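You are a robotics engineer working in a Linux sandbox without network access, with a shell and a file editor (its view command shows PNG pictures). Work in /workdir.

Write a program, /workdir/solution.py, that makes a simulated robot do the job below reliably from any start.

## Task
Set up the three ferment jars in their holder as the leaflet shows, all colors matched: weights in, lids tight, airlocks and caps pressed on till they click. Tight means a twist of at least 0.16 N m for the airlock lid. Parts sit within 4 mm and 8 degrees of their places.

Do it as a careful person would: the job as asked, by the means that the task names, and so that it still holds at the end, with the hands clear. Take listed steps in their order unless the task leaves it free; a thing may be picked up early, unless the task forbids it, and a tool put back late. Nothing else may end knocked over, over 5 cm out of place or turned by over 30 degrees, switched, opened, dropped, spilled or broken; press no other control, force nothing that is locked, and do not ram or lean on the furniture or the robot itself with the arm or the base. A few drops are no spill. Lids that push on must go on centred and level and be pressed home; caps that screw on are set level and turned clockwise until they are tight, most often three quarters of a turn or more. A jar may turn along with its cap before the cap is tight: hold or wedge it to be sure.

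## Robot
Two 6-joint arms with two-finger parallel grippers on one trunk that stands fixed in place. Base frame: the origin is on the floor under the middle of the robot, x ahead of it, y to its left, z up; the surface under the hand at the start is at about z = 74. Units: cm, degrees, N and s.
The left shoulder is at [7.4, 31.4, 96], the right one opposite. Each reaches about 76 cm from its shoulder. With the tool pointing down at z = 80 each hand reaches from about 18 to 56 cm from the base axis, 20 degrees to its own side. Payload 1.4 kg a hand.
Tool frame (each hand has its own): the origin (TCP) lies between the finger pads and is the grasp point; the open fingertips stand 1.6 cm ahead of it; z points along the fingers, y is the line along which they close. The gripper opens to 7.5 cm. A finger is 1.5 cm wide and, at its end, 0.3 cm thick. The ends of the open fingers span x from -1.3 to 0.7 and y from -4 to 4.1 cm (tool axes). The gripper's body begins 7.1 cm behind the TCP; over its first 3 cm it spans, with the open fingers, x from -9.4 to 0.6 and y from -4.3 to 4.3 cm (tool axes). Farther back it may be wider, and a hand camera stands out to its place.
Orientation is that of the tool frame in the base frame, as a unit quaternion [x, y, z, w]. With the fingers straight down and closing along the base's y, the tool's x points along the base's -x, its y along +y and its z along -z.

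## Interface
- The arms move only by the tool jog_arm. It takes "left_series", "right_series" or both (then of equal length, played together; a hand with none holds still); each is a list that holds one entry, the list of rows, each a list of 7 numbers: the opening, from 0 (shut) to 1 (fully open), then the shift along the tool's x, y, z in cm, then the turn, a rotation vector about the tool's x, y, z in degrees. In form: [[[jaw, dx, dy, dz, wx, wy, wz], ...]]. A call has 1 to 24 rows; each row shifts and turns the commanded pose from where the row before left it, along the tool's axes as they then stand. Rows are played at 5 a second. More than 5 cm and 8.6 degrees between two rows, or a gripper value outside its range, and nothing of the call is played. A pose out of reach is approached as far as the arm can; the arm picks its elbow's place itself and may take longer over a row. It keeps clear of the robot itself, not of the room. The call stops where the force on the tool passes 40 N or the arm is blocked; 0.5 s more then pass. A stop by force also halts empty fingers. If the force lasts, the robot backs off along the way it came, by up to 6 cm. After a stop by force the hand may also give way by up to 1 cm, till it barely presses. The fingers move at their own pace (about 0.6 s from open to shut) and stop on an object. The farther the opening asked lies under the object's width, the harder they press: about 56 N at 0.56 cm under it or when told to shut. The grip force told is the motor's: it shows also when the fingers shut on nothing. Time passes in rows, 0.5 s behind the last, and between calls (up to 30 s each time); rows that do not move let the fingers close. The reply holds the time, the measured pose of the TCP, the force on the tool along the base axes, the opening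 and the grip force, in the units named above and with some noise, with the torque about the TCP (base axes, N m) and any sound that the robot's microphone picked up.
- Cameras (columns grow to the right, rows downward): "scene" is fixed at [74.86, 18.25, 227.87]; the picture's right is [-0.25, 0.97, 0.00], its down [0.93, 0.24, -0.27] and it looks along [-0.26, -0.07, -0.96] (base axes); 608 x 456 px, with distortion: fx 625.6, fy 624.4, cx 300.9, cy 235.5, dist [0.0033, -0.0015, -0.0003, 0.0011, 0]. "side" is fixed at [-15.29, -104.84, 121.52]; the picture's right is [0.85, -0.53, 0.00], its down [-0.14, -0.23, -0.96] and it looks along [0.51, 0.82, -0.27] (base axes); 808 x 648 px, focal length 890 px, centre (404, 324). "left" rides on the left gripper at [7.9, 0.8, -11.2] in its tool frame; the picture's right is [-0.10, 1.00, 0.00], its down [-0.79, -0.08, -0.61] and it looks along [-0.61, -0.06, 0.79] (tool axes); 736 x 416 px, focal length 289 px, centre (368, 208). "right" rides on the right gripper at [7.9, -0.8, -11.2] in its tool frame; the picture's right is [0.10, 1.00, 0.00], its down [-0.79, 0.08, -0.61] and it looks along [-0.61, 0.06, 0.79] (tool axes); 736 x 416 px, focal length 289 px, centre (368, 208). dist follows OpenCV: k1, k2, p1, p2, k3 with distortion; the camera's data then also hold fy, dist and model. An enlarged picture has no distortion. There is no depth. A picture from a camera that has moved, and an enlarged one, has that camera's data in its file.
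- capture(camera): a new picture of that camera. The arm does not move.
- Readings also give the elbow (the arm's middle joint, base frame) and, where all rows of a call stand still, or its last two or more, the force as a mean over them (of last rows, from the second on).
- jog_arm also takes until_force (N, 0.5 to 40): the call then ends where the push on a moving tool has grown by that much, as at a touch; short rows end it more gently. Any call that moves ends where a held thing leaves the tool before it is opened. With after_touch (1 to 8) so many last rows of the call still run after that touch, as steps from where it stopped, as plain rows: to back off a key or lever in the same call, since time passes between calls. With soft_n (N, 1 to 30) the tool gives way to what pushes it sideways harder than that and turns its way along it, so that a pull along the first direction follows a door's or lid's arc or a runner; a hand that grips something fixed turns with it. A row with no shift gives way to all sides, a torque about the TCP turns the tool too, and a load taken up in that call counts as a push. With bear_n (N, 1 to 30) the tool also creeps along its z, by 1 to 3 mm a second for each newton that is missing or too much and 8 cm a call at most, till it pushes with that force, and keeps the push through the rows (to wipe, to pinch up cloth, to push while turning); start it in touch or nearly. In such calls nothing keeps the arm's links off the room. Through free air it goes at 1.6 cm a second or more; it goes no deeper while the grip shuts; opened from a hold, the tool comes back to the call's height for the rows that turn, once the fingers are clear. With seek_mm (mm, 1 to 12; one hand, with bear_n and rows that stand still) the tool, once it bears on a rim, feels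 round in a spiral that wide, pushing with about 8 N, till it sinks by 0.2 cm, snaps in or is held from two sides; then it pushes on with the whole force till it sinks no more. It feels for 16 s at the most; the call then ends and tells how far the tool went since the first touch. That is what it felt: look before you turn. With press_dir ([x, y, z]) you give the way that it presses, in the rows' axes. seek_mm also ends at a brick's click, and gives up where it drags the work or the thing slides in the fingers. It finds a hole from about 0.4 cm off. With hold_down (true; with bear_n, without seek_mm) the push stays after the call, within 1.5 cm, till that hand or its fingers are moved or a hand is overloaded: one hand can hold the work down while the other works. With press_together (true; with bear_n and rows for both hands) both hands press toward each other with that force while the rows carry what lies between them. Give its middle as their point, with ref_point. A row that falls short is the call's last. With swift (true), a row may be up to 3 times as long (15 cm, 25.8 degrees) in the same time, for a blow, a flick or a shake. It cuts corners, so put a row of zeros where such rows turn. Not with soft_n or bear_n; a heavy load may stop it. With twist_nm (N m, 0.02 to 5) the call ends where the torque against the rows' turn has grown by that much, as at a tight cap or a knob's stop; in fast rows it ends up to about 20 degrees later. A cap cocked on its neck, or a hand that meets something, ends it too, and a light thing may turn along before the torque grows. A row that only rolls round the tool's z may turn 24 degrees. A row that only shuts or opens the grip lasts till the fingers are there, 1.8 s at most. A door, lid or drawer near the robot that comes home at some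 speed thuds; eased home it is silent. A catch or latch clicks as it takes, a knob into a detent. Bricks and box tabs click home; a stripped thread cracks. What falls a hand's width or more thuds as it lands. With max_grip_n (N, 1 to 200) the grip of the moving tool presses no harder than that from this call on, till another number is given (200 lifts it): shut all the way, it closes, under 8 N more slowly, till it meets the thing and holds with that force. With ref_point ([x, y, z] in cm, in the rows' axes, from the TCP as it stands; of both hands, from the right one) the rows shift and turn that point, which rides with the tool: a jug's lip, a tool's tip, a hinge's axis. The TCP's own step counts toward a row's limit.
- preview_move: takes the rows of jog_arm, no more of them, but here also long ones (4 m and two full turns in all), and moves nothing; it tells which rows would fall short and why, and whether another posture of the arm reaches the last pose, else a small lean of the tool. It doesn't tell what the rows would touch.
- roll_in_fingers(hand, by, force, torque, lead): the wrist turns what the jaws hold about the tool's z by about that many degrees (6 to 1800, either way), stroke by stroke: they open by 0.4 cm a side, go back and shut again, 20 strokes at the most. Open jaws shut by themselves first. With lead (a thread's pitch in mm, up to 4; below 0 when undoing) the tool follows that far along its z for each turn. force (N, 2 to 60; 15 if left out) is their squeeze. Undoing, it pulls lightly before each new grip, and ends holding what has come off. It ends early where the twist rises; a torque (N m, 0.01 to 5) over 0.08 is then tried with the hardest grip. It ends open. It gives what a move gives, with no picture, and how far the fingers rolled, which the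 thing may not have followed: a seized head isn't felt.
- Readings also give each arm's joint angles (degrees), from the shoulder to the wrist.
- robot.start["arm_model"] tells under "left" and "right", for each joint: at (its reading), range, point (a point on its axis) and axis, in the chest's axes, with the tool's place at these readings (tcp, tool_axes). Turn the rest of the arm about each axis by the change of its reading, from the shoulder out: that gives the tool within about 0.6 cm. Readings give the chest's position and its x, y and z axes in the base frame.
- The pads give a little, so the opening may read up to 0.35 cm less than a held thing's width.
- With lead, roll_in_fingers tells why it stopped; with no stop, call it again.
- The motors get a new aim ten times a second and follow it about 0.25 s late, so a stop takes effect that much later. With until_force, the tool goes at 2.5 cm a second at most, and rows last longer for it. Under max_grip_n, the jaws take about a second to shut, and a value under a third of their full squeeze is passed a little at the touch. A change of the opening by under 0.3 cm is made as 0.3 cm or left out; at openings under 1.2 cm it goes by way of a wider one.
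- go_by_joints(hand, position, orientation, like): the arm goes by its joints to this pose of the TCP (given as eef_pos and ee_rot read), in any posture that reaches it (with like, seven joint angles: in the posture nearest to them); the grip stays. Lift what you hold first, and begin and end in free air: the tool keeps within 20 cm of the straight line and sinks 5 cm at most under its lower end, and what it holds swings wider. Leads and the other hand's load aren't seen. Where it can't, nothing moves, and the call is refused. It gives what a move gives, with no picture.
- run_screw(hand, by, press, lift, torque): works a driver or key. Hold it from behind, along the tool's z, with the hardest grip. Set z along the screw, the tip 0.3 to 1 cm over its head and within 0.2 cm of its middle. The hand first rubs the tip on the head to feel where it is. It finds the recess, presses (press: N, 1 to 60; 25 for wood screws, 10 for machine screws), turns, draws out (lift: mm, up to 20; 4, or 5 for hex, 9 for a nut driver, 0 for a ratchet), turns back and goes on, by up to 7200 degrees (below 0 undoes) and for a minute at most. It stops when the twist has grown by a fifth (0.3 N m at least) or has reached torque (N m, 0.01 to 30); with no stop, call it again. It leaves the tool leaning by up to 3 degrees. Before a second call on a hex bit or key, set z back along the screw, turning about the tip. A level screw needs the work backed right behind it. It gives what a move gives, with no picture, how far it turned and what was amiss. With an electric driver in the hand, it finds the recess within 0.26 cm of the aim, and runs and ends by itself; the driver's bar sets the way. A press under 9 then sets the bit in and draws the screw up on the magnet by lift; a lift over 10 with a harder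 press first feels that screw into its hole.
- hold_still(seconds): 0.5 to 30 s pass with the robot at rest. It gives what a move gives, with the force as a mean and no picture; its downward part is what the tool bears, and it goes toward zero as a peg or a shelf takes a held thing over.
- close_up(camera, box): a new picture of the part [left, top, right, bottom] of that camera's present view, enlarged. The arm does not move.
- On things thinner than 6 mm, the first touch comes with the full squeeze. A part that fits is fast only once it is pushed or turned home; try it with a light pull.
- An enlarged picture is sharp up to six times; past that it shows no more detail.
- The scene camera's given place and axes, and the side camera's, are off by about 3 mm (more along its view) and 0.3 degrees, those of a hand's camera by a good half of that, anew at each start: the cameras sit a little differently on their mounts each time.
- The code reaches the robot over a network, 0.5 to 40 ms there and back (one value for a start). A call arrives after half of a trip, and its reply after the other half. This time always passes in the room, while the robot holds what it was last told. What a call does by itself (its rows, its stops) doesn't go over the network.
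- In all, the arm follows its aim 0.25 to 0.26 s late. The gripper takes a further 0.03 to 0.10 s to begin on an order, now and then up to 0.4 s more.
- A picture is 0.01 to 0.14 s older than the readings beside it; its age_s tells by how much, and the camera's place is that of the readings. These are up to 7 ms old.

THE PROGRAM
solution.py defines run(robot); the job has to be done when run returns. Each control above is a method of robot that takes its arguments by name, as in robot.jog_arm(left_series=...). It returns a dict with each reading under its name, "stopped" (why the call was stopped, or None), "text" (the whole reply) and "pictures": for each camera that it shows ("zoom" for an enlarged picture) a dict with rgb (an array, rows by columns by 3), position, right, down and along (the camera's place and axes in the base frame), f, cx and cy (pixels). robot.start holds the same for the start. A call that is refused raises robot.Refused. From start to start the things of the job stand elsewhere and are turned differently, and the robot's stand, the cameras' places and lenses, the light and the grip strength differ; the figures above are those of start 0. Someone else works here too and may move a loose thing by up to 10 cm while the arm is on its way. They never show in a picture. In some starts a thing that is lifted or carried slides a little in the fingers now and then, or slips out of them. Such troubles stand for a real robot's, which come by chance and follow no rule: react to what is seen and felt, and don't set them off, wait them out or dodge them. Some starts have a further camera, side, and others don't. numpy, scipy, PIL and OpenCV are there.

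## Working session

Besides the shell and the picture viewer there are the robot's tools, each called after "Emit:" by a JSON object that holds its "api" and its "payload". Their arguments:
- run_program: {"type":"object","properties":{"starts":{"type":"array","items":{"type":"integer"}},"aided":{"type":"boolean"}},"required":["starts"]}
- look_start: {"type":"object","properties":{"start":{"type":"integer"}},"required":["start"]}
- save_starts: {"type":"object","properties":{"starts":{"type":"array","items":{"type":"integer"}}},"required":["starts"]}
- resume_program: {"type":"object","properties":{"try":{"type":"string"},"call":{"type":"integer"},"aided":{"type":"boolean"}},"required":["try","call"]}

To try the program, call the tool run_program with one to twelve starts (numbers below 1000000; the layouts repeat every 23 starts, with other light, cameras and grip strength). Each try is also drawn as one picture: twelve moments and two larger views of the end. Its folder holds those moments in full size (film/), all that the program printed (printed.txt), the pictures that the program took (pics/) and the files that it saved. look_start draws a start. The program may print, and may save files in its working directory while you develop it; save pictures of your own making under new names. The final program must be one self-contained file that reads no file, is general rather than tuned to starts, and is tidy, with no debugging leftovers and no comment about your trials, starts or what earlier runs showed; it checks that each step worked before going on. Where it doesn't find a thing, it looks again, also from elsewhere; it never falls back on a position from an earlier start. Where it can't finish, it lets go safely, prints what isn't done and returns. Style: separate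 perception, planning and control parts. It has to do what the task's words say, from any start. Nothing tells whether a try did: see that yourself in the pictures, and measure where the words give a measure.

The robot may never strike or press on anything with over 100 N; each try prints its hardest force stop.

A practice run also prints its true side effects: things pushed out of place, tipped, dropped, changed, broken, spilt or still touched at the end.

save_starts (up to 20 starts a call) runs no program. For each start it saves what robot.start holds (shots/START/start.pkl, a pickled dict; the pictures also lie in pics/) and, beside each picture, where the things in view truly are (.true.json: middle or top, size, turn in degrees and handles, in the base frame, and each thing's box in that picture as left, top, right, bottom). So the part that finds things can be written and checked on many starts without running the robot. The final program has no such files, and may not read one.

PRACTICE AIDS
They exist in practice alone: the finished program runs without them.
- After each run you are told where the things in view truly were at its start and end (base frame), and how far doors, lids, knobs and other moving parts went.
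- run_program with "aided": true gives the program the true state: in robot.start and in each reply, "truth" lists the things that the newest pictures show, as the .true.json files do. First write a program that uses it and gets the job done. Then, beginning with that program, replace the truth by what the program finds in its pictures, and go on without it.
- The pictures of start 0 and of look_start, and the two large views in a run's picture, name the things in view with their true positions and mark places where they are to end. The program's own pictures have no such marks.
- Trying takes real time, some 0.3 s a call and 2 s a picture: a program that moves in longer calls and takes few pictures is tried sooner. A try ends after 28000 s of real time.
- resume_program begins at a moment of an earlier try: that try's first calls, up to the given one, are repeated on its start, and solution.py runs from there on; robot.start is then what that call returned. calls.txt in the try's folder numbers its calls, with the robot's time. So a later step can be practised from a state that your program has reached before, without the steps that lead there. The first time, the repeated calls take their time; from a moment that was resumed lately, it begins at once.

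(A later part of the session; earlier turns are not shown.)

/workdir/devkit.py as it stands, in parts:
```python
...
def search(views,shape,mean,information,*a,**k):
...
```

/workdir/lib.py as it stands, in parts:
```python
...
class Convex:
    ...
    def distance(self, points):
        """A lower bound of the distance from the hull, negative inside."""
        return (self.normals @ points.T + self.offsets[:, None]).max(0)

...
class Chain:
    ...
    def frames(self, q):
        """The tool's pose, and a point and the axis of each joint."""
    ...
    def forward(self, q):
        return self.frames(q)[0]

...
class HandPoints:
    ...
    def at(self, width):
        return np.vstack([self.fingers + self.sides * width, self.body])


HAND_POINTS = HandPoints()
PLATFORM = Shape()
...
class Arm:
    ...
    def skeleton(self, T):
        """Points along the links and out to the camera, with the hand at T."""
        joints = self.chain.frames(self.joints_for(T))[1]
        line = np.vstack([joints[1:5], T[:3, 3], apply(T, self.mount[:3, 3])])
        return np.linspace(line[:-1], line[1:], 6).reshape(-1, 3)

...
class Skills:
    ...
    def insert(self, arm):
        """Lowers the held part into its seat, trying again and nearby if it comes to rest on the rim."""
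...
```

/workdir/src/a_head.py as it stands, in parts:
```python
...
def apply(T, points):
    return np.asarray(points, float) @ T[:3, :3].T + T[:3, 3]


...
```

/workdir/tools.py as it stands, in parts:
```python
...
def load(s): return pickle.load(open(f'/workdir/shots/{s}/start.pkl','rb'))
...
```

Emit:
{"api": "run_program", "payload": {"starts": [100,102,105,0], "aided": true}}

```text
start 100: the program crashed; ended at 0 s after 0 calls; force stops 0; side effects: none; picture: runs/022_start100/film.png
truly, at the start (base frame, cm): jar holder middle [51.5, 3.8, 74.9], turned -166.0 degrees; cabbage ferment jar middle [54.5, 29.5, 80.2], turned -90.0 degrees; pickling weight middle [38.0, 37.4, 76.0], turned -62.0 degrees; beet ferment jar middle [61.5, 20.4, 79.8], turned -10.0 degrees; pickling weight middle [53.1, 19.8, 76.2], turned -178.0 degrees; carrot ferment jar middle [61.0, 38.6, 79.9], turned -82.0 degrees; pickling weight middle [45.3, 27.7, 76.2], turned -169.0 degrees; airlock lid middle [50.8, -40.7, 76.1], turned -99.0 degrees; airlock middle [63.1, -20.0, 75.6], turned 22.0 degrees; airlock cap middle [39.7, -31.7, 75.5], turned -172.0 degrees; airlock lid middle [48.7, -21.2, 76.1], turned 90.0 degrees; airlock middle [56.8, -33.5, 76.4], turned 101.0 degrees; airlock cap middle [41.8, -40.2, 75.5], turned 75.0 degrees; airlock lid middle [48.7, -30.2, 76.1], turned 90.0 degrees; airlock middle [61.9, -44.8, 75.6], turned -40.0 degrees; airlock cap middle [41.5, -24.5, 75.5], turned -97.0 degrees
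truly, at the end (base frame, cm): jar holder middle [51.5, 3.8, 74.9], turned -166.0 degrees; cabbage ferment jar middle [54.5, 29.5, 80.2], turned -90.0 degrees; pickling weight middle [38.0, 37.4, 76.0], turned -62.0 degrees; beet ferment jar middle [61.5, 20.4, 79.8], turned -10.0 degrees; pickling weight middle [53.1, 19.8, 76.2], turned -178.0 degrees; carrot ferment jar middle [61.0, 38.6, 79.9], turned -82.0 degrees; pickling weight middle [45.3, 27.7, 76.2], turned -169.0 degrees; airlock lid middle [50.8, -40.7, 76.1], turned -99.0 degrees; airlock middle [63.1, -20.0, 75.6], turned 22.0 degrees; airlock cap middle [39.7, -31.7, 75.5], turned -172.0 degrees; airlock lid middle [48.7, -21.2, 76.1], turned 90.0 degrees; airlock middle [56.8, -33.5, 76.4], turned 101.0 degrees; airlock cap middle [41.8, -40.2, 75.5], turned 75.0 degrees; airlock lid middle [48.7, -30.2, 76.1], turned 90.0 degrees; airlock middle [61.9, -44.8, 75.6], turned -40.0 degrees; airlock cap middle [41.5, -24.5, 75.5], turned -97.0 degrees
Traceback (most recent call last):
  File "solution.py", line 1, in <module>
    from exp_body import run
ModuleNotFoundError: No module named 'exp_body'

start 102: the program crashed; ended at 0 s after 0 calls; force stops 0; side effects: none; picture: runs/022_start102/film.png
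truly, at the start (base frame, cm): jar holder middle [41.7, 0.0, 74.9], turned 94.0 degrees; cabbage ferment jar middle [51.9, 31.4, 80.2], turned -10.0 degrees; pickling weight middle [40.5, 38.4, 76.2], turned 126.0 degrees; beet ferment jar middle [57.8, 19.2, 80.2], turned 168.0 degrees; pickling weight middle [38.8, 28.4, 76.2], turned 37.0 degrees; carrot ferment jar middle [60.5, 39.7, 80.0], turned -154.0 degrees; pickling weight middle [45.8, 19.1, 76.2], turned -9.0 degrees; airlock lid middle [45.2, -39.2, 76.1], turned 89.0 degrees; airlock middle [66.5, -25.1, 75.6], turned 174.0 degrees; airlock cap middle [39.3, -25.0, 75.5], turned -52.0 degrees; airlock lid middle [47.0, -23.7, 76.1], turned 78.0 degrees; airlock middle [65.5, -32.3, 75.6], turned 179.0 degrees; airlock cap middle [38.6, -40.2, 75.5], turned 0.0 degrees; airlock lid middle [51.7, -31.7, 76.1], turned 90.0 degrees; airlock middle [50.5, -40.4, 76.4], turned 178.0 degrees; airlock cap middle [58.8, -18.8, 75.3], turned 78.0 degrees
truly, at the end (base frame, cm): jar holder middle [41.7, 0.0, 74.9], turned 94.0 degrees; cabbage ferment jar middle [51.9, 31.4, 80.2], turned -10.0 degrees; pickling weight middle [40.5, 38.4, 76.2], turned 126.0 degrees; beet ferment jar middle [57.8, 19.2, 80.2], turned 168.0 degrees; pickling weight middle [38.8, 28.4, 76.2], turned 37.0 degrees; carrot ferment jar middle [60.5, 39.7, 80.0], turned -154.0 degrees; pickling weight middle [45.8, 19.1, 76.2], turned -9.0 degrees; airlock lid middle [45.2, -39.2, 76.1], turned 89.0 degrees; airlock middle [66.5, -25.1, 75.6], turned 174.0 degrees; airlock cap middle [39.3, -25.0, 75.5], turned -52.0 degrees; airlock lid middle [47.0, -23.7, 76.1], turned 78.0 degrees; airlock middle [65.5, -32.3, 75.6],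 turned 179.0 degrees; airlock cap middle [38.6, -40.2, 75.5], turned 0.0 degrees; airlock lid middle [51.7, -31.7, 76.1], turned 90.0 degrees; airlock middle [50.5, -40.4, 76.4], turned 178.0 degrees; airlock cap middle [58.8, -18.8, 75.3], turned 78.0 degrees
Traceback (most recent call last):
  File "solution.py", line 1, in <module>
    from exp_body import run
ModuleNotFoundError: No module named 'exp_body'

start 105: the program crashed; ended at 0 s after 0 calls; force stops 0; side effects: none; picture: runs/022_start105/film.png
truly, at the start (base frame, cm): jar holder middle [51.1, 1.5, 74.9], turned 19.0 degrees; cabbage ferment jar middle [53.9, 32.6, 80.2], turned -97.0 degrees; pickling weight middle [40.6, 42.3, 76.2], turned 132.0 degrees; beet ferment jar middle [56.9, 23.4, 80.2], turned 88.0 degrees; pickling weight middle [43.0, 34.0, 76.2], turned 83.0 degrees; carrot ferment jar middle [50.9, 44.3, 80.2], turned -163.0 degrees; pickling weight middle [39.0, 26.1, 76.2], turned 150.0 degrees; airlock lid middle [48.9, -36.1, 76.1], turned 86.0 degrees; airlock middle [61.7, -3.9, 75.6], turned 79.0 degrees; airlock cap middle [41.5, -23.3, 75.5], turned 177.0 degrees; airlock lid middle [50.2, -18.1, 76.1], turned 86.0 degrees; airlock middle [56.5, -23.5, 76.4], turned 80.0 degrees; airlock cap middle [39.1, -31.4, 75.5], turned -164.0 degrees; airlock lid middle [49.6, -27.1, 76.1], turned 86.0 degrees; airlock middle [56.6, -32.8, 76.7], turned 123.0 degrees; airlock cap middle [42.2, -17.6, 75.5], turned 86.0 degrees
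truly, at the end (base frame, cm): jar holder middle [51.1, 1.5, 74.9], turned 19.0 degrees; cabbage ferment jar middle [53.9, 32.6, 80.2], turned -97.0 degrees; pickling weight middle [40.6, 42.3, 76.2], turned 132.0 degrees; beet ferment jar middle [56.9, 23.4, 80.2], turned 88.0 degrees; pickling weight middle [43.0, 34.0, 76.2], turned 83.0 degrees; carrot ferment jar middle [50.9, 44.3, 80.2], turned -163.0 degrees; pickling weight middle [39.0, 26.1, 76.2], turned 150.0 degrees; airlock lid middle [48.9, -36.1, 76.1], turned 86.0 degrees; airlock middle [61.7, -3.9, 75.6], turned 79.0 degrees; airlock cap middle [41.5, -23.3, 75.5], turned 177.0 degrees; airlock lid middle [50.2, -18.1, 76.1], turned 86.0 degrees; airlock middle [56.5, -23.5, 76.4], turned 80.0 degrees; airlock cap middle [39.1, -31.4, 75.5], turned -164.0 degrees; airlock lid middle [49.6, -27.1, 76.1], turned 86.0 degrees; airlock middle [56.6, -32.8, 76.7], turned 123.0 degrees; airlock cap middle [42.2, -17.6, 75.5], turned 86.0 degrees
Traceback (most recent call last):
  File "solution.py", line 1, in <module>
    from exp_body import run
ModuleNotFoundError: No module named 'exp_body'

start 0: the program crashed; ended at 0 s after 0 calls; force stops 0; side effects: none; picture: runs/022_start0/film.png
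truly, at the start (base frame, cm): jar holder middle [42.8, 14.9, 74.9], turned 30.0 degrees; cabbage ferment jar middle [56.2, 45.2, 80.2], turned -157.0 degrees; pickling weight middle [46.1, 58.4, 76.0], turned -155.0 degrees; beet ferment jar middle [54.5, 35.5, 80.2], turned -90.0 degrees; pickling weight middle [41.3, 48.4, 76.2], turned 179.0 degrees; carrot ferment jar middle [54.5, 53.5, 80.2], turned -90.0 degrees; pickling weight middle [47.0, 35.2, 76.2], turned 109.0 degrees; airlock lid middle [49.0, -25.5, 76.1], turned 90.0 degrees; airlock middle [67.2, -11.1, 75.6], turned 177.0 degrees; airlock cap middle [39.0, -13.8, 75.5], turned 175.0 degrees; airlock lid middle [48.2, -5.2, 76.1], turned 9.0 degrees; airlock middle [41.3, -21.5, 76.4], turned 164.0 degrees; airlock cap middle [42.5, -27.5, 75.5], turned -3.0 degrees; airlock lid middle [49.0, -16.5, 76.1], turned 90.0 degrees; airlock middle [57.0, -25.5, 78.7], turned 90.0 degrees; airlock cap middle [39.3, -5.4, 75.5], turned 1.0 degrees
truly, at the end (base frame, cm): jar holder middle [42.8, 14.9, 74.9], turned 30.0 degrees; cabbage ferment jar middle [56.2, 45.2, 80.2], turned -157.0 degrees; pickling weight middle [46.1, 58.4, 76.0], turned -155.0 degrees; beet ferment jar middle [54.5, 35.5, 80.2], turned -90.0 degrees; pickling weight middle [41.3, 48.4, 76.2], turned 179.0 degrees; carrot ferment jar middle [54.5, 53.5, 80.2], turned -90.0 degrees; pickling weight middle [47.0, 35.2, 76.2], turned 109.0 degrees; airlock lid middle [49.0, -25.5, 76.1], turned 90.0 degrees; airlock middle [67.2, -11.1, 75.6], turned 177.0 degrees; airlock cap middle [39.0, -13.8, 75.5], turned 175.0 degrees; airlock lid middle [48.2, -5.2, 76.1], turned 9.0 degrees; airlock middle [41.3, -21.5, 76.4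], turned 164.0 degrees; airlock cap middle [42.5, -27.5, 75.5], turned -3.0 degrees; airlock lid middle [49.0, -16.5, 76.1], turned 90.0 degrees; airlock middle [57.0, -25.5, 78.7], turned 90.0 degrees; airlock cap middle [39.3, -5.4, 75.5], turned 1.0 degrees
Traceback (most recent call last):
  File "solution.py", line 1, in <module>
    from exp_body import run
ModuleNotFoundError: No module named 'exp_body'
```

```bash
cd /workdir; cat > use.sh <<'EOF'
#!/bin/sh
printf "import sys; sys.path.insert(0,'/workdir')\nfrom $1 import run\n" > /workdir/solution.py
EOF
chmod +x use.sh; ./use.sh exp_body; sed -i 's/n<220/n<700/' exp_body.py; cat solution.py
```

```text
import sys; sys.path.insert(0,'/workdir')
from exp_body import run
```

Emit:
{"api": "run_program", "payload": {"starts": [100], "aided": true}}

```text
start 100: the program ran to its end; ended at 48 s after 700 calls; force stops 0; side effects: none; picture: runs/023_start100/film.png
truly, at the start (base frame, cm): jar holder middle [51.5, 3.8, 74.9], turned -166.0 degrees; cabbage ferment jar middle [54.5, 29.5, 80.2], turned -90.0 degrees; pickling weight middle [38.0, 37.4, 76.0], turned -62.0 degrees; beet ferment jar middle [61.5, 20.4, 79.8], turned -10.0 degrees; pickling weight middle [53.1, 19.8, 76.2], turned -178.0 degrees; carrot ferment jar middle [61.0, 38.6, 79.9], turned -82.0 degrees; pickling weight middle [45.3, 27.7, 76.2], turned -169.0 degrees; airlock lid middle [50.8, -40.7, 76.1], turned -99.0 degrees; airlock middle [63.1, -20.0, 75.6], turned 22.0 degrees; airlock cap middle [39.7, -31.7, 75.5], turned -172.0 degrees; airlock lid middle [48.7, -21.2, 76.1], turned 90.0 degrees; airlock middle [56.8, -33.5, 76.4], turned 101.0 degrees; airlock cap middle [41.8, -40.2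, 75.5], turned 75.0 degrees; airlock lid middle [48.7, -30.2, 76.1], turned 90.0 degrees; airlock middle [61.9, -44.8, 75.6], turned -40.0 degrees; airlock cap middle [41.5, -24.5, 75.5], turned -97.0 degrees
truly, at the end (base frame, cm): jar holder middle [51.5, 3.8, 74.9], turned -166.0 degrees; cabbage ferment jar middle [54.5, 29.5, 80.2], turned -90.0 degrees; pickling weight middle [38.0, 37.4, 76.0], turned -62.0 degrees; beet ferment jar middle [61.5, 20.4, 79.8], turned -10.0 degrees; pickling weight middle [53.1, 19.8, 76.2], turned -178.0 degrees; carrot ferment jar middle [61.0, 38.6, 79.9], turned -82.0 degrees; pickling weight middle [45.3, 27.7, 76.2], turned -169.0 degrees; airlock lid middle [50.8, -40.7, 76.1], turned -99.0 degrees; airlock middle [63.1, -20.0, 75.6], turned 22.0 degrees; airlock cap middle [39.7, -31.7, 75.5], turned -172.0 degrees; airlock lid middle [48.7, -21.2, 76.1], turned 90.0 degrees; airlock middle [56.8, -33.5, 76.4], turned 101.0 degrees; airlock cap middle [41.8, -40.2, 75.5], turned 75.0 degrees; airlock lid middle [48.7, -30.2, 76.1], turned 90.0 degrees; airlock middle [61.9, -44.8, 75.6], turned -40.0 degrees; airlock cap middle [41.5, -24.5, 75.5], turned -97.0 degrees
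[[  6.01  30.    91.91]
 [  8.01  29.99  96.  ]
 [  8.01  30.   122.4 ]
 [  2.02  30.   146.9 ]
 [  2.01  30.   154.3 ]
 [  2.01  30.   154.3 ]] [[  1.     0.    -0.     6.41]
 [ -0.    -0.    -1.    13.38]
 [ -0.     1.    -0.   154.29]
 [  0.     0.     0.     1.  ]]
[33.58  3.6  87.97] 3.178532267986668 every row is in reach
[ 29.45 -44.75 101.59] 5.896770946836213 every row is in reach
[ 16.89   4.49 100.94] -0.3213386287173905 every row is in reach
[26.94  1.59 76.51] -0.8921054404230517 every row is in reach
[ 30.53 -29.96  78.9 ] 3.6199635170670064 every row is in reach
```

```bash
cd /workdir; cat > tmp/ab.py <<'EOF'
import sys; sys.path.insert(0,'/workdir')
from devkit import *
import re, collections
job,out=pickle.load(open('runs/023_start100/body.pkl','rb'))
c=collections.Counter(re.sub(r'[\d.]+','N',o[2]['text'])[:200] for o in out)
for k,v in c.most_common(12): print(v,k)
for o in [o for o in out if 'every row' not in o[2]['text']][:5]: print(o[0],o[2])
EOF
python tmp/ab.py
```

```text
Traceback (most recent call last):
  File "/workdir/tmp/ab.py", line 4, in <module>
    job,out=pickle.load(open('runs/023_start100/body.pkl','rb'))
            ~~~~~~~~~~~^^^^^^^^^^^^^^^^^^^^^^^^^^^^^^^^^^^^^^^^^
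AttributeError: Can't get attribute 'Robot' on <module '__main__' from '/workdir/tmp/ab.py'>
```

```bash
cd /workdir; sed -i 's/^import re, collections/import re, collections\nclass Robot: pass/' tmp/ab.py; python tmp/ab.py
```

```text
615 every row is in reach
9 right hand would fall short: row N (row N: the arm would meet the robot's body; short by N cm and N degrees; no clear posture reaches the last pose from here; it does with the tool turned by [-N, N, -
7 right hand would fall short: row N (row N: the arm would meet the robot's body; short by N cm and N degrees; no clear posture reaches the last pose from here; it does with the tool turned by [-N, N, N
6 left hand would fall short: row N (row N: the arm would meet the robot's body; short by N cm and N degrees; no clear posture reaches the last pose from here; it does with the tool turned by [-N, N, -N
4 right hand would fall short: row N, N (row N: the arm would meet the robot's body; short by N cm and N degrees; no clear posture reaches the last pose from here; it does with the tool turned by [-N, N
4 right hand would fall short: row N, N (row N: the arm would meet the robot's body; short by N cm and N degrees; no clear posture reaches the last pose from here)
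3 left hand would fall short: row N, N, N, N (row N: the arm would meet the other arm; short by N cm and N degrees; another posture of the arm reaches the last pose)
3 left hand would fall short: row N, N (row N: the arm would meet the other arm; short by N cm and N degrees; no clear posture reaches the last pose from here; it does with the tool turned by [-N, -N, -
3 right hand would fall short: row N, N, N (row N: the arm would meet the robot's body; short by N cm and N degrees; no clear posture reaches the last pose from here; it does with the tool turned by [-N
3 left hand would fall short: row N (row N: the arm would meet the robot's body; short by N cm and N degrees; no clear posture reaches the last pose from here; it does with the tool turned by [-N, N, N]
3 right hand would fall short: row N, N, N, N (row N: the arm would meet the robot's body; short by N cm and N degrees; no clear posture reaches the last pose from here; it does with the tool turned by 
3 left hand would fall short: row N, N (row N: the arm would meet the robot's body; short by N cm and N degrees; no clear posture reaches the last pose from here; it does with the tool turned by [-N, N,
left {'stopped': None, 'text': 'left hand would fall short: row 21, 22, 23 (row 21: the arm would meet the other arm; short by 3.7 cm and 1.0 degrees; no clear posture reaches the last pose from here; it does with the tool turned by [-14.0, -3.0, -4.0] degrees about the base axes)', 'left hand would fall short': 'row 21, 22, 23 (row 21: the arm would meet the other arm; short by 3.7 cm and 1.0 degrees; no clear posture reaches the last pose from here; it does with the tool turned by [-14.0, -3.0, -4.0] degrees about the base axes)', 'truth': [{'name': 'jar holder', 'centre': [51.5, 3.8, 74.9], 'size': [29.0, 11.0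, 1.8], 'yaw': -166.0, 'tilt': 0, 'foot_top_z': [74.0, 75.8]}, {'name': 'cabbage ferment jar', 'centre': [54.5, 29.5, 80.2], 'size': [5.9, 5.9, 10.8], 'yaw': -90.0, 'tilt': 0, 'foot_top_z': [74.8, 85.6]}, {'name': 'pickling weight', 'centre': [38.0, 37.4, 76.0], 'size': [4.2, 4.2, 2.9], 'yaw': -62.0, 'tilt': 19, 'foot_top_z': [73.7, 78.3]}, {'name': 'beet ferment jar', 'centre': [61.5, 20.4, 79.8], 'size': [5.9, 5.9, 10.8], 'yaw': -10.0, 'tilt': 10, 'foot_top_z': [73.9, 85.7]}, {'name': 'pickling weight', 'centre': [53.1, 19.8, 76.2], 'size': [4.2, 4.2, 2.9], 'yaw': -178.0, 'tilt': 0, 'foot_top_z': [74.8, 77.7]}, {'name': 'carrot ferment jar', 'centre': [61.0, 38.6, 79.9], 'size': [5.9, 5.9, 10.8], 'yaw': -82.0, 'tilt': 13, 'foot_top_z': [73.9, 85.9]}, {'name': 'pickling weight', 'centre': [45.3, 27.7, 76.2], 'size': [4.2, 4.2, 2.9], 'yaw': -169.0, 'tilt': 0, 'foot_top_z': [74.8, 77.7]}, {'name': 'airlock lid', 'centre': [50.8, -40.7, 76.1], 'size': [5.8, 5.8, 2.6], 'yaw': -99.0, 'tilt': 0, 'foot_top_z': [74.8, 77.4]}, {'name': 'airlock', 'centre': [63.1, -20.0, 75.6], 'size': [3.2, 3.2, 7.0], 'yaw': 22.0, 'tilt': 90, 'foot_top_z': [73.7, 77.5]}, {'name': 'airlock cap', 'centre': [39.7, -31.7, 75.5], 'size': [3.9, 3.9, 1.4], 'yaw': -172.0, 'tilt': 0, 'foot_top_z': [74.8, 76.1]}, {'name': 'airlock lid', 'centre': [48.7, -21.2, 76.1], 'size': [5.8, 5.8, 2.6], 'yaw': 90.0, 'tilt': 0, 'foot_top_z': [74.8, 77.4]}, {'name': 'airlock', 'centre': [56.8, -33.5, 76.4], 'size': [3.2, 3.2, 7.0], 'yaw': 101.0, 'tilt': 90, 'foot_top_z': [74.7, 78.1]}, {'name': 'airlock cap', 'centre': [41.8, -40.2, 75.5], 'size': [3.9, 3.9, 1.4], 'yaw': 75.0, 'tilt': 0, 'foot_top_z': [74.8, 76.1]}, {'name': 'airlock lid', 'centre': [48.7, -30.2, 76.1], 'size': [5.8, 5.8, 2.6], 'yaw': 90.0, 'tilt': 0,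 'foot_top_z': [74.8, 77.4]}, {'name': 'airlock', 'centre': [61.9, -44.8, 75.6], 'size': [3.2, 3.2, 7.0], 'yaw': -40.0, 'tilt': 90, 'foot_top_z': [73.4, 77.8]}, {'name': 'airlock cap', 'centre': [41.5, -24.5, 75.5], 'size': [3.9, 3.9, 1.4], 'yaw': -97.0, 'tilt': 0, 'foot_top_z': [74.8, 76.1]}]}
left {'stopped': None, 'text': 'left hand would fall short: row 20, 21, 22, 23 (row 20: the arm would meet the other arm; short by 3.8 cm and 6.0 degrees; another posture of the arm reaches the last pose)', 'left hand would fall short': 'row 20, 21, 22, 23 (row 20: the arm would meet the other arm; short by 3.8 cm and 6.0 degrees; another posture of the arm reaches the last pose)', 'truth': [{'name': 'jar holder', 'centre': [51.5, 3.8, 74.9], 'size': [29.0, 11.0, 1.8], 'yaw': -166.0, 'tilt': 0, 'foot_top_z': [74.0, 75.8]}, {'name': 'cabbage ferment jar', 'centre': [54.5, 29.5, 80.2], 'size': [5.9, 5.9, 10.8], 'yaw': -90.0, 'tilt': 0, 'foot_top_z': [74.8, 85.6]}, {'name': 'pickling weight', 'centre': [38.0, 37.4, 76.0], 'size': [4.2, 4.2, 2.9], 'yaw': -62.0, 'tilt': 19, 'foot_top_z': [73.7, 78.3]}, {'name': 'beet ferment jar', 'centre': [61.5, 20.4, 79.8], 'size': [5.9, 5.9, 10.8], 'yaw': -10.0, 'tilt': 10, 'foot_top_z': [73.9, 85.7]}, {'name': 'pickling weight', 'centre': [53.1, 19.8, 76.2], 'size': [4.2, 4.2, 2.9], 'yaw': -178.0, 'tilt': 0, 'foot_top_z': [74.8, 77.7]}, {'name': 'carrot ferment jar', 'centre': [61.0, 38.6, 79.9], 'size': [5.9, 5.9, 10.8], 'yaw': -82.0, 'tilt': 13, 'foot_top_z': [73.9, 85.9]}, {'name': 'pickling weight', 'centre': [45.3, 27.7, 76.2], 'size': [4.2, 4.2, 2.9], 'yaw': -169.0, 'tilt': 0, 'foot_top_z': [74.8, 77.7]}, {'name': 'airlock lid', 'centre': [50.8, -40.7, 76.1], 'size': [5.8, 5.8, 2.6], 'yaw': -99.0, 'tilt': 0, 'foot_top_z': [74.8, 77.4]}, {'name':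 'airlock', 'centre': [63.1, -20.0, 75.6], 'size': [3.2, 3.2, 7.0], 'yaw': 22.0, 'tilt': 90, 'foot_top_z': [73.7, 77.5]}, {'name': 'airlock cap', 'centre': [39.7, -31.7, 75.5], 'size': [3.9, 3.9, 1.4], 'yaw': -172.0, 'tilt': 0, 'foot_top_z': [74.8, 76.1]}, {'name': 'airlock lid', 'centre': [48.7, -21.2, 76.1], 'size': [5.8, 5.8, 2.6], 'yaw': 90.0, 'tilt': 0, 'foot_top_z': [74.8, 77.4]}, {'name': 'airlock', 'centre': [56.8, -33.5, 76.4], 'size': [3.2, 3.2, 7.0], 'yaw': 101.0, 'tilt': 90, 'foot_top_z': [74.7, 78.1]}, {'name': 'airlock cap', 'centre': [41.8, -40.2, 75.5], 'size': [3.9, 3.9, 1.4], 'yaw': 75.0, 'tilt': 0, 'foot_top_z': [74.8, 76.1]}, {'name': 'airlock lid', 'centre': [48.7, -30.2, 76.1], 'size': [5.8, 5.8, 2.6], 'yaw': 90.0, 'tilt': 0, 'foot_top_z': [74.8, 77.4]}, {'name': 'airlock', 'centre': [61.9, -44.8, 75.6], 'size': [3.2, 3.2, 7.0], 'yaw': -40.0, 'tilt': 90, 'foot_top_z': [73.4, 77.8]}, {'name': 'airlock cap', 'centre': [41.5, -24.5, 75.5], 'size': [3.9, 3.9, 1.4], 'yaw': -97.0, 'tilt': 0, 'foot_top_z': [74.8, 76.1]}]}
left {'stopped': None, 'text': "left hand would fall short: row 13 (row 13: the arm would meet the robot's body; short by 1.0 cm and 2.0 degrees; no clear posture reaches the last pose from here; it does with the tool turned by [-11.0, -7.0, -7.0] degrees about the base axes)", 'left hand would fall short': "row 13 (row 13: the arm would meet the robot's body; short by 1.0 cm and 2.0 degrees; no clear posture reaches the last pose from here; it does with the tool turned by [-11.0, -7.0, -7.0] degrees about the base axes)", 'truth': [{'name': 'jar holder', 'centre': [51.5, 3.8, 74.9], 'size': [29.0, 11.0, 1.8], 'yaw': -166.0, 'tilt': 0, 'foot_top_z': [74.0, 75.8]}, {'name': 'cabbage ferment jar', 'centre': [54.5, 29.5, 80.2], 'size': [5.9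, 5.9, 10.8], 'yaw': -90.0, 'tilt': 0, 'foot_top_z': [74.8, 85.6]}, {'name': 'pickling weight', 'centre': [38.0, 37.4, 76.0], 'size': [4.2, 4.2, 2.9], 'yaw': -62.0, 'tilt': 19, 'foot_top_z': [73.7, 78.3]}, {'name': 'beet ferment jar', 'centre': [61.5, 20.4, 79.8], 'size': [5.9, 5.9, 10.8], 'yaw': -10.0, 'tilt': 10, 'foot_top_z': [73.9, 85.7]}, {'name': 'pickling weight', 'centre': [53.1, 19.8, 76.2], 'size': [4.2, 4.2, 2.9], 'yaw': -178.0, 'tilt': 0, 'foot_top_z': [74.8, 77.7]}, {'name': 'carrot ferment jar', 'centre': [61.0, 38.6, 79.9], 'size': [5.9, 5.9, 10.8], 'yaw': -82.0, 'tilt': 13, 'foot_top_z': [73.9, 85.9]}, {'name': 'pickling weight', 'centre': [45.3, 27.7, 76.2], 'size': [4.2, 4.2, 2.9], 'yaw': -169.0, 'tilt': 0, 'foot_top_z': [74.8, 77.7]}, {'name': 'airlock lid', 'centre': [50.8, -40.7, 76.1], 'size': [5.8, 5.8, 2.6], 'yaw': -99.0, 'tilt': 0, 'foot_top_z': [74.8, 77.4]}, {'name': 'airlock', 'centre': [63.1, -20.0, 75.6], 'size': [3.2, 3.2, 7.0], 'yaw': 22.0, 'tilt': 90, 'foot_top_z': [73.7, 77.5]}, {'name': 'airlock cap', 'centre': [39.7, -31.7, 75.5], 'size': [3.9, 3.9, 1.4], 'yaw': -172.0, 'tilt': 0, 'foot_top_z': [74.8, 76.1]}, {'name': 'airlock lid', 'centre': [48.7, -21.2, 76.1], 'size': [5.8, 5.8, 2.6], 'yaw': 90.0, 'tilt': 0, 'foot_top_z': [74.8, 77.4]}, {'name': 'airlock', 'centre': [56.8, -33.5, 76.4], 'size': [3.2, 3.2, 7.0], 'yaw': 101.0, 'tilt': 90, 'foot_top_z': [74.7, 78.1]}, {'name': 'airlock cap', 'centre': [41.8, -40.2, 75.5], 'size': [3.9, 3.9, 1.4], 'yaw': 75.0, 'tilt': 0, 'foot_top_z': [74.8, 76.1]}, {'name': 'airlock lid', 'centre': [48.7, -30.2, 76.1], 'size': [5.8, 5.8, 2.6], 'yaw': 90.0, 'tilt': 0, 'foot_top_z': [74.8, 77.4]}, {'name': 'airlock', 'centre': [61.9, -44.8, 75.6], 'size': [3.2, 3.2, 7.0], 'yaw': -40.0, 'tilt': 90, 'foot_top_z':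 [73.4, 77.8]}, {'name': 'airlock cap', 'centre': [41.5, -24.5, 75.5], 'size': [3.9, 3.9, 1.4], 'yaw': -97.0, 'tilt': 0, 'foot_top_z': [74.8, 76.1]}]}
right {'stopped': None, 'text': "right hand would fall short: row 21, 22, 23 (row 21: the arm would meet the robot's body; short by 0.7 cm and 2.0 degrees; no clear posture reaches the last pose from here)", 'right hand would fall short': "row 21, 22, 23 (row 21: the arm would meet the robot's body; short by 0.7 cm and 2.0 degrees; no clear posture reaches the last pose from here)", 'truth': [{'name': 'jar holder', 'centre': [51.5, 3.8, 74.9], 'size': [29.0, 11.0, 1.8], 'yaw': -166.0, 'tilt': 0, 'foot_top_z': [74.0, 75.8]}, {'name': 'cabbage ferment jar', 'centre': [54.5, 29.5, 80.2], 'size': [5.9, 5.9, 10.8], 'yaw': -90.0, 'tilt': 0, 'foot_top_z': [74.8, 85.6]}, {'name': 'pickling weight', 'centre': [38.0, 37.4, 76.0], 'size': [4.2, 4.2, 2.9], 'yaw': -62.0, 'tilt': 19, 'foot_top_z': [73.7, 78.3]}, {'name': 'beet ferment jar', 'centre': [61.5, 20.4, 79.8], 'size': [5.9, 5.9, 10.8], 'yaw': -10.0, 'tilt': 10, 'foot_top_z': [73.9, 85.7]}, {'name': 'pickling weight', 'centre': [53.1, 19.8, 76.2], 'size': [4.2, 4.2, 2.9], 'yaw': -178.0, 'tilt': 0, 'foot_top_z': [74.8, 77.7]}, {'name': 'carrot ferment jar', 'centre': [61.0, 38.6, 79.9], 'size': [5.9, 5.9, 10.8], 'yaw': -82.0, 'tilt': 13, 'foot_top_z': [73.9, 85.9]}, {'name': 'pickling weight', 'centre': [45.3, 27.7, 76.2], 'size': [4.2, 4.2, 2.9], 'yaw': -169.0, 'tilt': 0, 'foot_top_z': [74.8, 77.7]}, {'name': 'airlock lid', 'centre': [50.8, -40.7, 76.1], 'size': [5.8, 5.8, 2.6], 'yaw': -99.0, 'tilt': 0, 'foot_top_z': [74.8, 77.4]}, {'name': 'airlock', 'centre': [63.1, -20.0, 75.6], 'size': [3.2, 3.2, 7.0], 'yaw': 22.0, 'tilt': 90, 'foot_top_z': [73.7, 77.5]}, {'name': 'airlock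 cap', 'centre': [39.7, -31.7, 75.5], 'size': [3.9, 3.9, 1.4], 'yaw': -172.0, 'tilt': 0, 'foot_top_z': [74.8, 76.1]}, {'name': 'airlock lid', 'centre': [48.7, -21.2, 76.1], 'size': [5.8, 5.8, 2.6], 'yaw': 90.0, 'tilt': 0, 'foot_top_z': [74.8, 77.4]}, {'name': 'airlock', 'centre': [56.8, -33.5, 76.4], 'size': [3.2, 3.2, 7.0], 'yaw': 101.0, 'tilt': 90, 'foot_top_z': [74.7, 78.1]}, {'name': 'airlock cap', 'centre': [41.8, -40.2, 75.5], 'size': [3.9, 3.9, 1.4], 'yaw': 75.0, 'tilt': 0, 'foot_top_z': [74.8, 76.1]}, {'name': 'airlock lid', 'centre': [48.7, -30.2, 76.1], 'size': [5.8, 5.8, 2.6], 'yaw': 90.0, 'tilt': 0, 'foot_top_z': [74.8, 77.4]}, {'name': 'airlock', 'centre': [61.9, -44.8, 75.6], 'size': [3.2, 3.2, 7.0], 'yaw': -40.0, 'tilt': 90, 'foot_top_z': [73.4, 77.8]}, {'name': 'airlock cap', 'centre': [41.5, -24.5, 75.5], 'size': [3.9, 3.9, 1.4], 'yaw': -97.0, 'tilt': 0, 'foot_top_z': [74.8, 76.1]}]}
left {'stopped': None, 'text': 'left hand would fall short: row 22, 23 (row 22: the arm would meet the other arm; short by 1.2 cm and 1.0 degrees; no clear posture reaches the last pose from here; it does with the tool turned by [-9.0, -12.0, -3.0] degrees about the base axes)', 'left hand would fall short': 'row 22, 23 (row 22: the arm would meet the other arm; short by 1.2 cm and 1.0 degrees; no clear posture reaches the last pose from here; it does with the tool turned by [-9.0, -12.0, -3.0] degrees about the base axes)', 'truth': [{'name': 'jar holder', 'centre': [51.5, 3.8, 74.9], 'size': [29.0, 11.0, 1.8], 'yaw': -166.0, 'tilt': 0, 'foot_top_z': [74.0, 75.8]}, {'name': 'cabbage ferment jar', 'centre': [54.5, 29.5, 80.2], 'size': [5.9, 5.9, 10.8], 'yaw': -90.0, 'tilt': 0, 'foot_top_z': [74.8, 85.6]}, {'name': 'pickling weight', 'centre': [38.0, 37.4, 76.0], 'size': [4.2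, 4.2, 2.9], 'yaw': -62.0, 'tilt': 19, 'foot_top_z': [73.7, 78.3]}, {'name': 'beet ferment jar', 'centre': [61.5, 20.4, 79.8], 'size': [5.9, 5.9, 10.8], 'yaw': -10.0, 'tilt': 10, 'foot_top_z': [73.9, 85.7]}, {'name': 'pickling weight', 'centre': [53.1, 19.8, 76.2], 'size': [4.2, 4.2, 2.9], 'yaw': -178.0, 'tilt': 0, 'foot_top_z': [74.8, 77.7]}, {'name': 'carrot ferment jar', 'centre': [61.0, 38.6, 79.9], 'size': [5.9, 5.9, 10.8], 'yaw': -82.0, 'tilt': 13, 'foot_top_z': [73.9, 85.9]}, {'name': 'pickling weight', 'centre': [45.3, 27.7, 76.2], 'size': [4.2, 4.2, 2.9], 'yaw': -169.0, 'tilt': 0, 'foot_top_z': [74.8, 77.7]}, {'name': 'airlock lid', 'centre': [50.8, -40.7, 76.1], 'size': [5.8, 5.8, 2.6], 'yaw': -99.0, 'tilt': 0, 'foot_top_z': [74.8, 77.4]}, {'name': 'airlock', 'centre': [63.1, -20.0, 75.6], 'size': [3.2, 3.2, 7.0], 'yaw': 22.0, 'tilt': 90, 'foot_top_z': [73.7, 77.5]}, {'name': 'airlock cap', 'centre': [39.7, -31.7, 75.5], 'size': [3.9, 3.9, 1.4], 'yaw': -172.0, 'tilt': 0, 'foot_top_z': [74.8, 76.1]}, {'name': 'airlock lid', 'centre': [48.7, -21.2, 76.1], 'size': [5.8, 5.8, 2.6], 'yaw': 90.0, 'tilt': 0, 'foot_top_z': [74.8, 77.4]}, {'name': 'airlock', 'centre': [56.8, -33.5, 76.4], 'size': [3.2, 3.2, 7.0], 'yaw': 101.0, 'tilt': 90, 'foot_top_z': [74.7, 78.1]}, {'name': 'airlock cap', 'centre': [41.8, -40.2, 75.5], 'size': [3.9, 3.9, 1.4], 'yaw': 75.0, 'tilt': 0, 'foot_top_z': [74.8, 76.1]}, {'name': 'airlock lid', 'centre': [48.7, -30.2, 76.1], 'size': [5.8, 5.8, 2.6], 'yaw': 90.0, 'tilt': 0, 'foot_top_z': [74.8, 77.4]}, {'name': 'airlock', 'centre': [61.9, -44.8, 75.6], 'size': [3.2, 3.2, 7.0], 'yaw': -40.0, 'tilt': 90, 'foot_top_z': [73.4, 77.8]}, {'name': 'airlock cap', 'centre': [41.5, -24.5, 75.5], 'size': [3.9, 3.9, 1.4], 'yaw': -97.0, 'tilt': 0, 'foot_top_z':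 [74.8, 76.1]}]}
```

```bash
cd /workdir; cat > tmp/ab.py <<'EOF'
import sys; sys.path.insert(0,'/workdir')
from devkit import *
import re, collections
class Robot: pass
job,out=pickle.load(open('runs/023_start100/body.pkl','rb'))
arms={a.name:a for a in job.arms}
good=[];bad=[];oth=[]
for name,route,r in out:
    m=re.search(r'row (\d+): the arm would meet the (robot|other)',r['text'])
    n=len(route)
    if m:
        n=int(m.group(1))-1
        sh=float(re.search(r'short by ([\d.]+)',r['text']).group(1))
        (bad if m.group(2)=='robot' else oth).append((name,route[n],sh))
    elif 'every' not in r['text']: continue
    good+=[(name,q) for q in route[:n]]
pickle.dump((good,bad,oth),open('tmp/body.pkl','wb'))
P=HAND_POINTS.at(5)
def feat(name,q):
    a=arms[name]; T=a.chain.forward(q); W=apply(T,P); d=PLATFORM.hulls[0].distance(W); i=d.argmin()
    return d[i],P[i],W[i],np.linalg.norm(np.vstack([W,a.skeleton(T)])[:,:2],axis=1).min()
if __name__=='__main__':
  print(len(good),len(bad),len(oth))
  for name,q,sh in sorted(bad,key=lambda b:b[2])[:45]:
    d,p,w,r=feat(name,q); print(name[0],'short %.1f d %.1f'%(sh,d),p.round(1),w.round(1),'pole %.1f'%r)
  g=sorted([(feat(*x)) for x in good],key=lambda f:f[0])
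  print('good'); 
  for d,p,w,r in g[:60:3]: print('d %.1f'%d,p.round(1),w.round(1),'pole %.1f'%r)
  print('pole',sorted(round(f[3],1) for f in g)[:15])
EOF
python tmp/ab.py
```

```text
15015 64 21
r short 0.3 d 4.1 [0.7 2.9 1. ] [ 19.6 -25.   93.1] pole 16.7
r short 0.3 d 8.8 [ 0.7 -2.8  1.6] [ 20.6 -42.4  97.8] pole 21.2
r short 0.3 d 4.9 [  9.7  -2.1 -10.2] [ 13.8 -31.1  93.9] pole 29.8
r short 0.4 d 2.0 [ 0.7  4.9 -7.1] [ 17.5 -19.8  83.6] pole 21.0
r short 0.4 d 2.1 [ 0.7  4.9 -7.1] [ 17.6 -13.7  84.5] pole 18.5
r short 0.4 d 1.3 [  9.7  -2.1 -13.2] [16.8 -8.5 89.7] pole 18.8
l short 0.4 d 4.5 [ 0.7  3.6 -2.4] [20.  41.2 93. ] pole 25.5
r short 0.4 d 1.2 [-4.5  3.4 -2. ] [ 16.7 -23.3  89.4] pole 25.4
l short 0.4 d 0.3 [  9.7  -2.1 -13.2] [15.8 26.9 86.4] pole 22.6
l short 0.5 d 1.8 [-9.6 -4.8 -5.6] [ 17.3 -13.   85.5] pole 19.6
r short 0.5 d 0.3 [  9.7  -2.1 -13.2] [15.8 -9.7 85.1] pole 18.6
r short 0.5 d 5.8 [0.7 3.  0.3] [ 21.3 -27.5  94.1] pole 26.6
l short 0.5 d 5.4 [ 0.7  3.6 -2.4] [20.9 31.9 93.4] pole 26.3
l short 0.6 d 0.4 [ 0.7  4.7 -5.2] [15.5  7.9 89.4] pole 10.7
r short 0.6 d -0.4 [  9.7   2.1 -13.2] [15.1  1.4 87.3] pole 15.2
l short 0.6 d 0.9 [  9.7  -2.1 -13.2] [16.4  8.3 88.2] pole 17.4
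r short 0.6 d -1.0 [  9.7   2.1 -13.2] [14.5 -9.2 86.4] pole 17.2
r short 0.6 d 0.5 [ -1.5   2.9 -20. ] [16.  3. 85.] pole 16.3
r short 0.6 d 2.8 [0.7 2.5 1.6] [ 17.2 -20.9  91.8] pole 24.0
l short 0.6 d 5.7 [0.7 2.8 1.6] [21.2 37.4 94.5] pole 25.4
r short 0.6 d 0.4 [ 0.7  4.7 -6.5] [15.9 -5.3 89.1] pole 16.6
l short 0.6 d 0.4 [  9.7   2.1 -13.2] [15.9 16.5 81.8] pole 22.9
r short 0.6 d 1.9 [ 0.7  4.9 -7.1] [17.4  4.2 83. ] pole 17.9
r short 0.6 d 4.3 [ 0.7 -3.4 -2. ] [ 19.8 -34.4  92.9] pole 29.6
r short 0.6 d 1.3 [-9.6  4.8 -5.6] [ 16.8 -16.8  87.5] pole 23.6
r short 0.7 d 2.7 [ 0.7  4.9 -7.1] [18.2  5.8 77.1] pole 19.1
r short 0.7 d 4.9 [ 0.7  4.7 -5.2] [ 20.4 -21.5  93.9] pole 29.3
r short 0.7 d 2.3 [ 0.7 -2.5  1.6] [ 14.1 -25.7  91.3] pole 18.8
r short 0.7 d 7.8 [ 0.7 -2.8  1.6] [ 22.3 -18.3  96.8] pole 21.5
r short 0.7 d -0.1 [  9.7  -2.1 -13.2] [15.4 11.4 78. ] pole 16.6
r short 0.7 d 1.6 [ 0.7  4.9 -7.1] [17.1 -1.2 80.8] pole 17.1
r short 0.7 d 1.1 [-9.6  4.8 -5.6] [ 16.6 -20.1  85.8] pole 25.9
r short 0.7 d 0.7 [-6.7  4.  -3.5] [15.8  0.7 89.7] pole 15.0
r short 0.7 d 0.1 [  9.7   2.1 -13.2] [15.6 -1.8 83.8] pole 15.7
l short 0.8 d 1.0 [ 0.7 -4.7 -5.2] [15.4 22.8 90. ] pole 20.3
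r short 0.8 d 3.9 [ 0.7 -3.6 -2.4] [ 19.4 -38.9  92.5] pole 26.8
l short 0.8 d 0.2 [  9.7   2.1 -13.2] [15.7 26.1 83. ] pole 27.5
r short 0.8 d 0.4 [ 0.7  4.7 -5.2] [15.4  3.1 89.4] pole 15.5
r short 0.8 d 0.8 [-9.6  4.8 -5.6] [ 16.3 -18.6  87.1] pole 24.6
l short 0.8 d 8.1 [0.7 2.9 1. ] [23.6 36.6 96.7] pole 29.1
l short 0.9 d 6.8 [ 0.7 -2.8  1.6] [19.6 25.5 95.8] pole 22.9
l short 0.9 d -0.8 [  9.7  -2.1 -13.2] [14.7  9.2 77.8] pole 17.2
r short 0.9 d 6.1 [ 0.7  3.6 -2.4] [ 21.6 -21.6  94.2] pole 28.5
r short 0.9 d 1.4 [-9.6  4.8 -5.6] [16.9  9.7 82.7] pole 17.9
r short 0.9 d 1.2 [-9.6  4.8 -5.6] [16.7 10.1 84.9] pole 18.5
good
d -0.9 [ -1.5   2.9 -20. ] [14.1 -9.  88.1] pole 16.7
d -0.7 [  9.7   2.1 -13.2] [ 14.8 -10.7  75.9] pole 17.4
d -0.6 [  6.7  -2.1 -10.2] [14.2 44.4 81.6] pole 32.3
d -0.6 [  9.7  -2.1 -10.2] [11.6  6.9 88.4] pole 13.4
d -0.6 [  9.7  -1.6 -11.3] [14.9 -9.8 87.3] pole 15.3
d -0.5 [  9.7  -2.1 -10.2] [13.9  0.9 88.5] pole 13.7
d -0.5 [  9.7  -2.1 -10.2] [ 15.  -11.9  88.5] pole 13.9
d -0.5 [  7.4   2.1 -10.2] [ 14.9 -44.5  82.9] pole 32.3
d -0.5 [  9.7   2.1 -13.2] [15.   0.3 88.2] pole 15.0
d -0.5 [  9.7  -2.1 -11.1] [15.  -2.8 86.9] pole 15.0
d -0.4 [  9.7  -2.1 -10.2] [13.   3.8 88.6] pole 13.1
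d -0.4 [  9.7  -2.1 -13.2] [ 15.1 -11.6  86.2] pole 14.0
d -0.3 [  6.7  -2.1 -10.2] [13.3 44.7 82.3] pole 32.4
d -0.3 [  9.7   1.6 -10.2] [14.3 22.8 88.7] pole 25.6
d -0.3 [  9.7  -2.1 -13.2] [15.2 37.4 82.2] pole 31.6
d -0.3 [  9.7  -2.1 -10.2] [14.3 24.9 88.7] pole 24.3
d -0.3 [  9.7  -2.1 -13.2] [15.2 37.7 88. ] pole 31.2
d -0.2 [  9.7   2.1 -13.2] [ 15.3 -10.5  82.5] pole 18.5
d -0.2 [ 0.7 -2.5  1. ] [ 15.1 -12.   88.8] pole 3.0
d -0.2 [  9.7  -2.1 -10.2] [ 15.3 -37.2  88.6] pole 31.7
pole [np.float64(2.7), np.float64(2.7), np.float64(2.9), np.float64(2.9), np.float64(3.0), np.float64(3.0), np.float64(3.0), np.float64(3.2), np.float64(3.7), np.float64(3.8), np.float64(3.8), np.float64(4.0), np.float64(4.0), np.float64(4.0), np.float64(4.0)]
```

```bash
cd /workdir; cat > tmp/ab2.py <<'EOF'
import sys; sys.path.insert(0,'/workdir')
from devkit import *
class Robot: pass
job,out=pickle.load(open('runs/023_start100/body.pkl','rb'))
good,bad,oth=pickle.load(open('tmp/body.pkl','rb'))
arms={a.name:a for a in job.arms}
P=HAND_POINTS.at(5); cam=P[:,0]>0.8
def seg(W,a,b):
    t=np.clip((W-a)@(b-a)/((b-a)@(b-a)),0,1); return np.linalg.norm(W-a-t[:,None]*(b-a),axis=1)
def feat(name,q):
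    a=arms[name]; T,J,_=a.chain.frames(q); W=apply(T,P); d=PLATFORM.hulls[0].distance(W)
    dw=PLATFORM.hulls[0].distance(np.linspace(J[3],J[4],3)).min()
    up=np.minimum(seg(W,J[1],J[2]),seg(W,J[0],J[1]))
    return d[~cam].min(),d[cam].min(),dw,up[~cam].min(),up[cam].min()
G_=np.array([feat(*x) for x in good]); B=np.array([feat(*x[:2]) for x in bad])
print('good low percentiles'); print(np.percentile(G_,[0,0.1,0.5,1],axis=0))
for f,b in zip(B,bad):
    if f[0]>2 and f[1]>0.5: print(f.round(1),b[2])
for th in [(2.5,0.5,4,6,5),(3,1,5,7,6),(3,1,5,8,6)]:
    print(th,'bad caught',(B<th).any(1).mean(),'good lost',(G_<th).any(1).mean())
print('other arm')
for name,q,sh in oth:
    a=arms[name]; o=arms['left' if name=='right' else 'right']; T=a.chain.forward(q); W=apply(T,P); Jo=o.chain.frames(o.q)[1]; Wo=apply(o.T,HAND_POINTS.at(7.5))
    sk=a.skeleton(T)
    print(sh,'hand-hand %.1f'%np.linalg.norm(W[:,None]-Wo,axis=2).min(),'hand-links %.1f'%min(seg(W,Jo[i],Jo[i+1]).min() for i in range(4)),'skel-skel %.1f'%np.linalg.norm(sk[:,None]-o.skeleton(o.T),axis=2).min(), 'skel-hand %.1f'%np.linalg.norm(sk[:,None]-Wo,axis=2).min())
EOF
python tmp/ab2.py
```

```text
good low percentiles
[[-0.89 -0.74  2.07  4.95  2.44]
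 [-0.02 -0.5   3.99  7.13  3.98]
 [ 1.29  0.15  6.15  9.24  5.66]
 [ 1.98  0.66  7.35 10.52  6.58]]
[ 2.7  4.4  4.4 22.6 35.3] 0.7
[ 4.9  5.  17.2 13.   3.4] 0.7
[ 2.3 13.4 20.9  5.4 11.2] 0.7
[ 6.8  9.7 24.   9.   2.7] 0.9
[ 3.9  5.9 18.5 10.9  4.6] 0.8
[ 4.1  6.  20.6  5.2  7.2] 0.3
[ 8.8 10.6 25.3 13.4  4.4] 0.3
[ 7.8  9.4 24.1 12.8  3.7] 0.7
[ 2.8 11.8 21.7  9.6  2.9] 0.6
[ 2.   3.7  7.1 13.8 14. ] 0.4
[ 5.7  7.2 21.8  9.5  4.2] 0.6
[ 2.1  4.7  6.9 14.3 17.5] 0.4
[ 6.1  7.8 20.1 12.9  3.8] 0.9
[ 5.7 16.4 24.4  5.2 11.9] 1.1
[ 5.8  7.2 21.3  9.3  2.3] 0.5
[ 4.2 10.8 22.9  9.7  2.5] 1.0
[ 3.5 11.8 22.5  8.8  1.9] 1.5
[ 7.   4.9 16.  14.5  4.7] 0.3
[ 5.4  9.5 19.3 12.   3.8] 0.5
[ 4.5  6.1 18.9 12.6  4.7] 0.4
[ 4.5 11.5 23.2  6.9  2.4] 1.2
[ 8.1  9.1 23.7 12.4  3.4] 0.8
[ 4.3 11.6 18.9 11.8  3.9] 0.6
[ 5.5  2.7 10.4 13.8  4.1] 1.4
(2.5, 0.5, 4, 6, 5) bad caught 0.984375 good lost 0.024575424575424575
(3, 1, 5, 7, 6) bad caught 1.0 good lost 0.038161838161838164
(3, 1, 5, 8, 6) bad caught 1.0 good lost 0.03876123876123876
other arm
3.7 hand-hand 3.9 hand-links 14.8 skel-skel 12.6 skel-hand 6.8
3.8 hand-hand 0.5 hand-links 10.4 skel-skel 12.2 skel-hand 6.0
1.2 hand-hand 3.6 hand-links 15.3 skel-skel 10.4 skel-hand 7.5
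3.8 hand-hand 3.2 hand-links 13.4 skel-skel 13.4 skel-hand 7.8
3.6 hand-hand 3.6 hand-links 18.2 skel-skel 11.0 skel-hand 5.7
2.6 hand-hand 3.9 hand-links 16.1 skel-skel 13.1 skel-hand 6.6
2.9 hand-hand 1.2 hand-links 9.5 skel-skel 8.7 skel-hand 5.6
1.4 hand-hand 2.7 hand-links 11.9 skel-skel 14.2 skel-hand 8.0
3.6 hand-hand 2.9 hand-links 14.0 skel-skel 12.4 skel-hand 6.4
2.4 hand-hand 4.0 hand-links 16.3 skel-skel 13.3 skel-hand 7.8
1.8 hand-hand 4.2 hand-links 17.4 skel-skel 14.0 skel-hand 9.2
1.3 hand-hand 3.3 hand-links 14.9 skel-skel 14.0 skel-hand 8.5
2.0 hand-hand 3.9 hand-links 16.9 skel-skel 12.5 skel-hand 8.1
1.3 hand-hand 1.0 hand-links 9.9 skel-skel 10.0 skel-hand 5.3
2.8 hand-hand 2.0 hand-links 15.7 skel-skel 10.9 skel-hand 4.8
1.9 hand-hand 3.3 hand-links 13.7 skel-skel 14.0 skel-hand 8.2
3.3 hand-hand 3.5 hand-links 14.3 skel-skel 12.5 skel-hand 6.9
1.9 hand-hand 3.0 hand-links 8.1 skel-skel 11.4 skel-hand 8.0
1.9 hand-hand 3.4 hand-links 12.5 skel-skel 13.8 skel-hand 7.7
0.4 hand-hand 2.9 hand-links 13.1 skel-skel 14.8 skel-hand 8.6
0.9 hand-hand 3.5 hand-links 14.0 skel-skel 14.4 skel-hand 8.7
```

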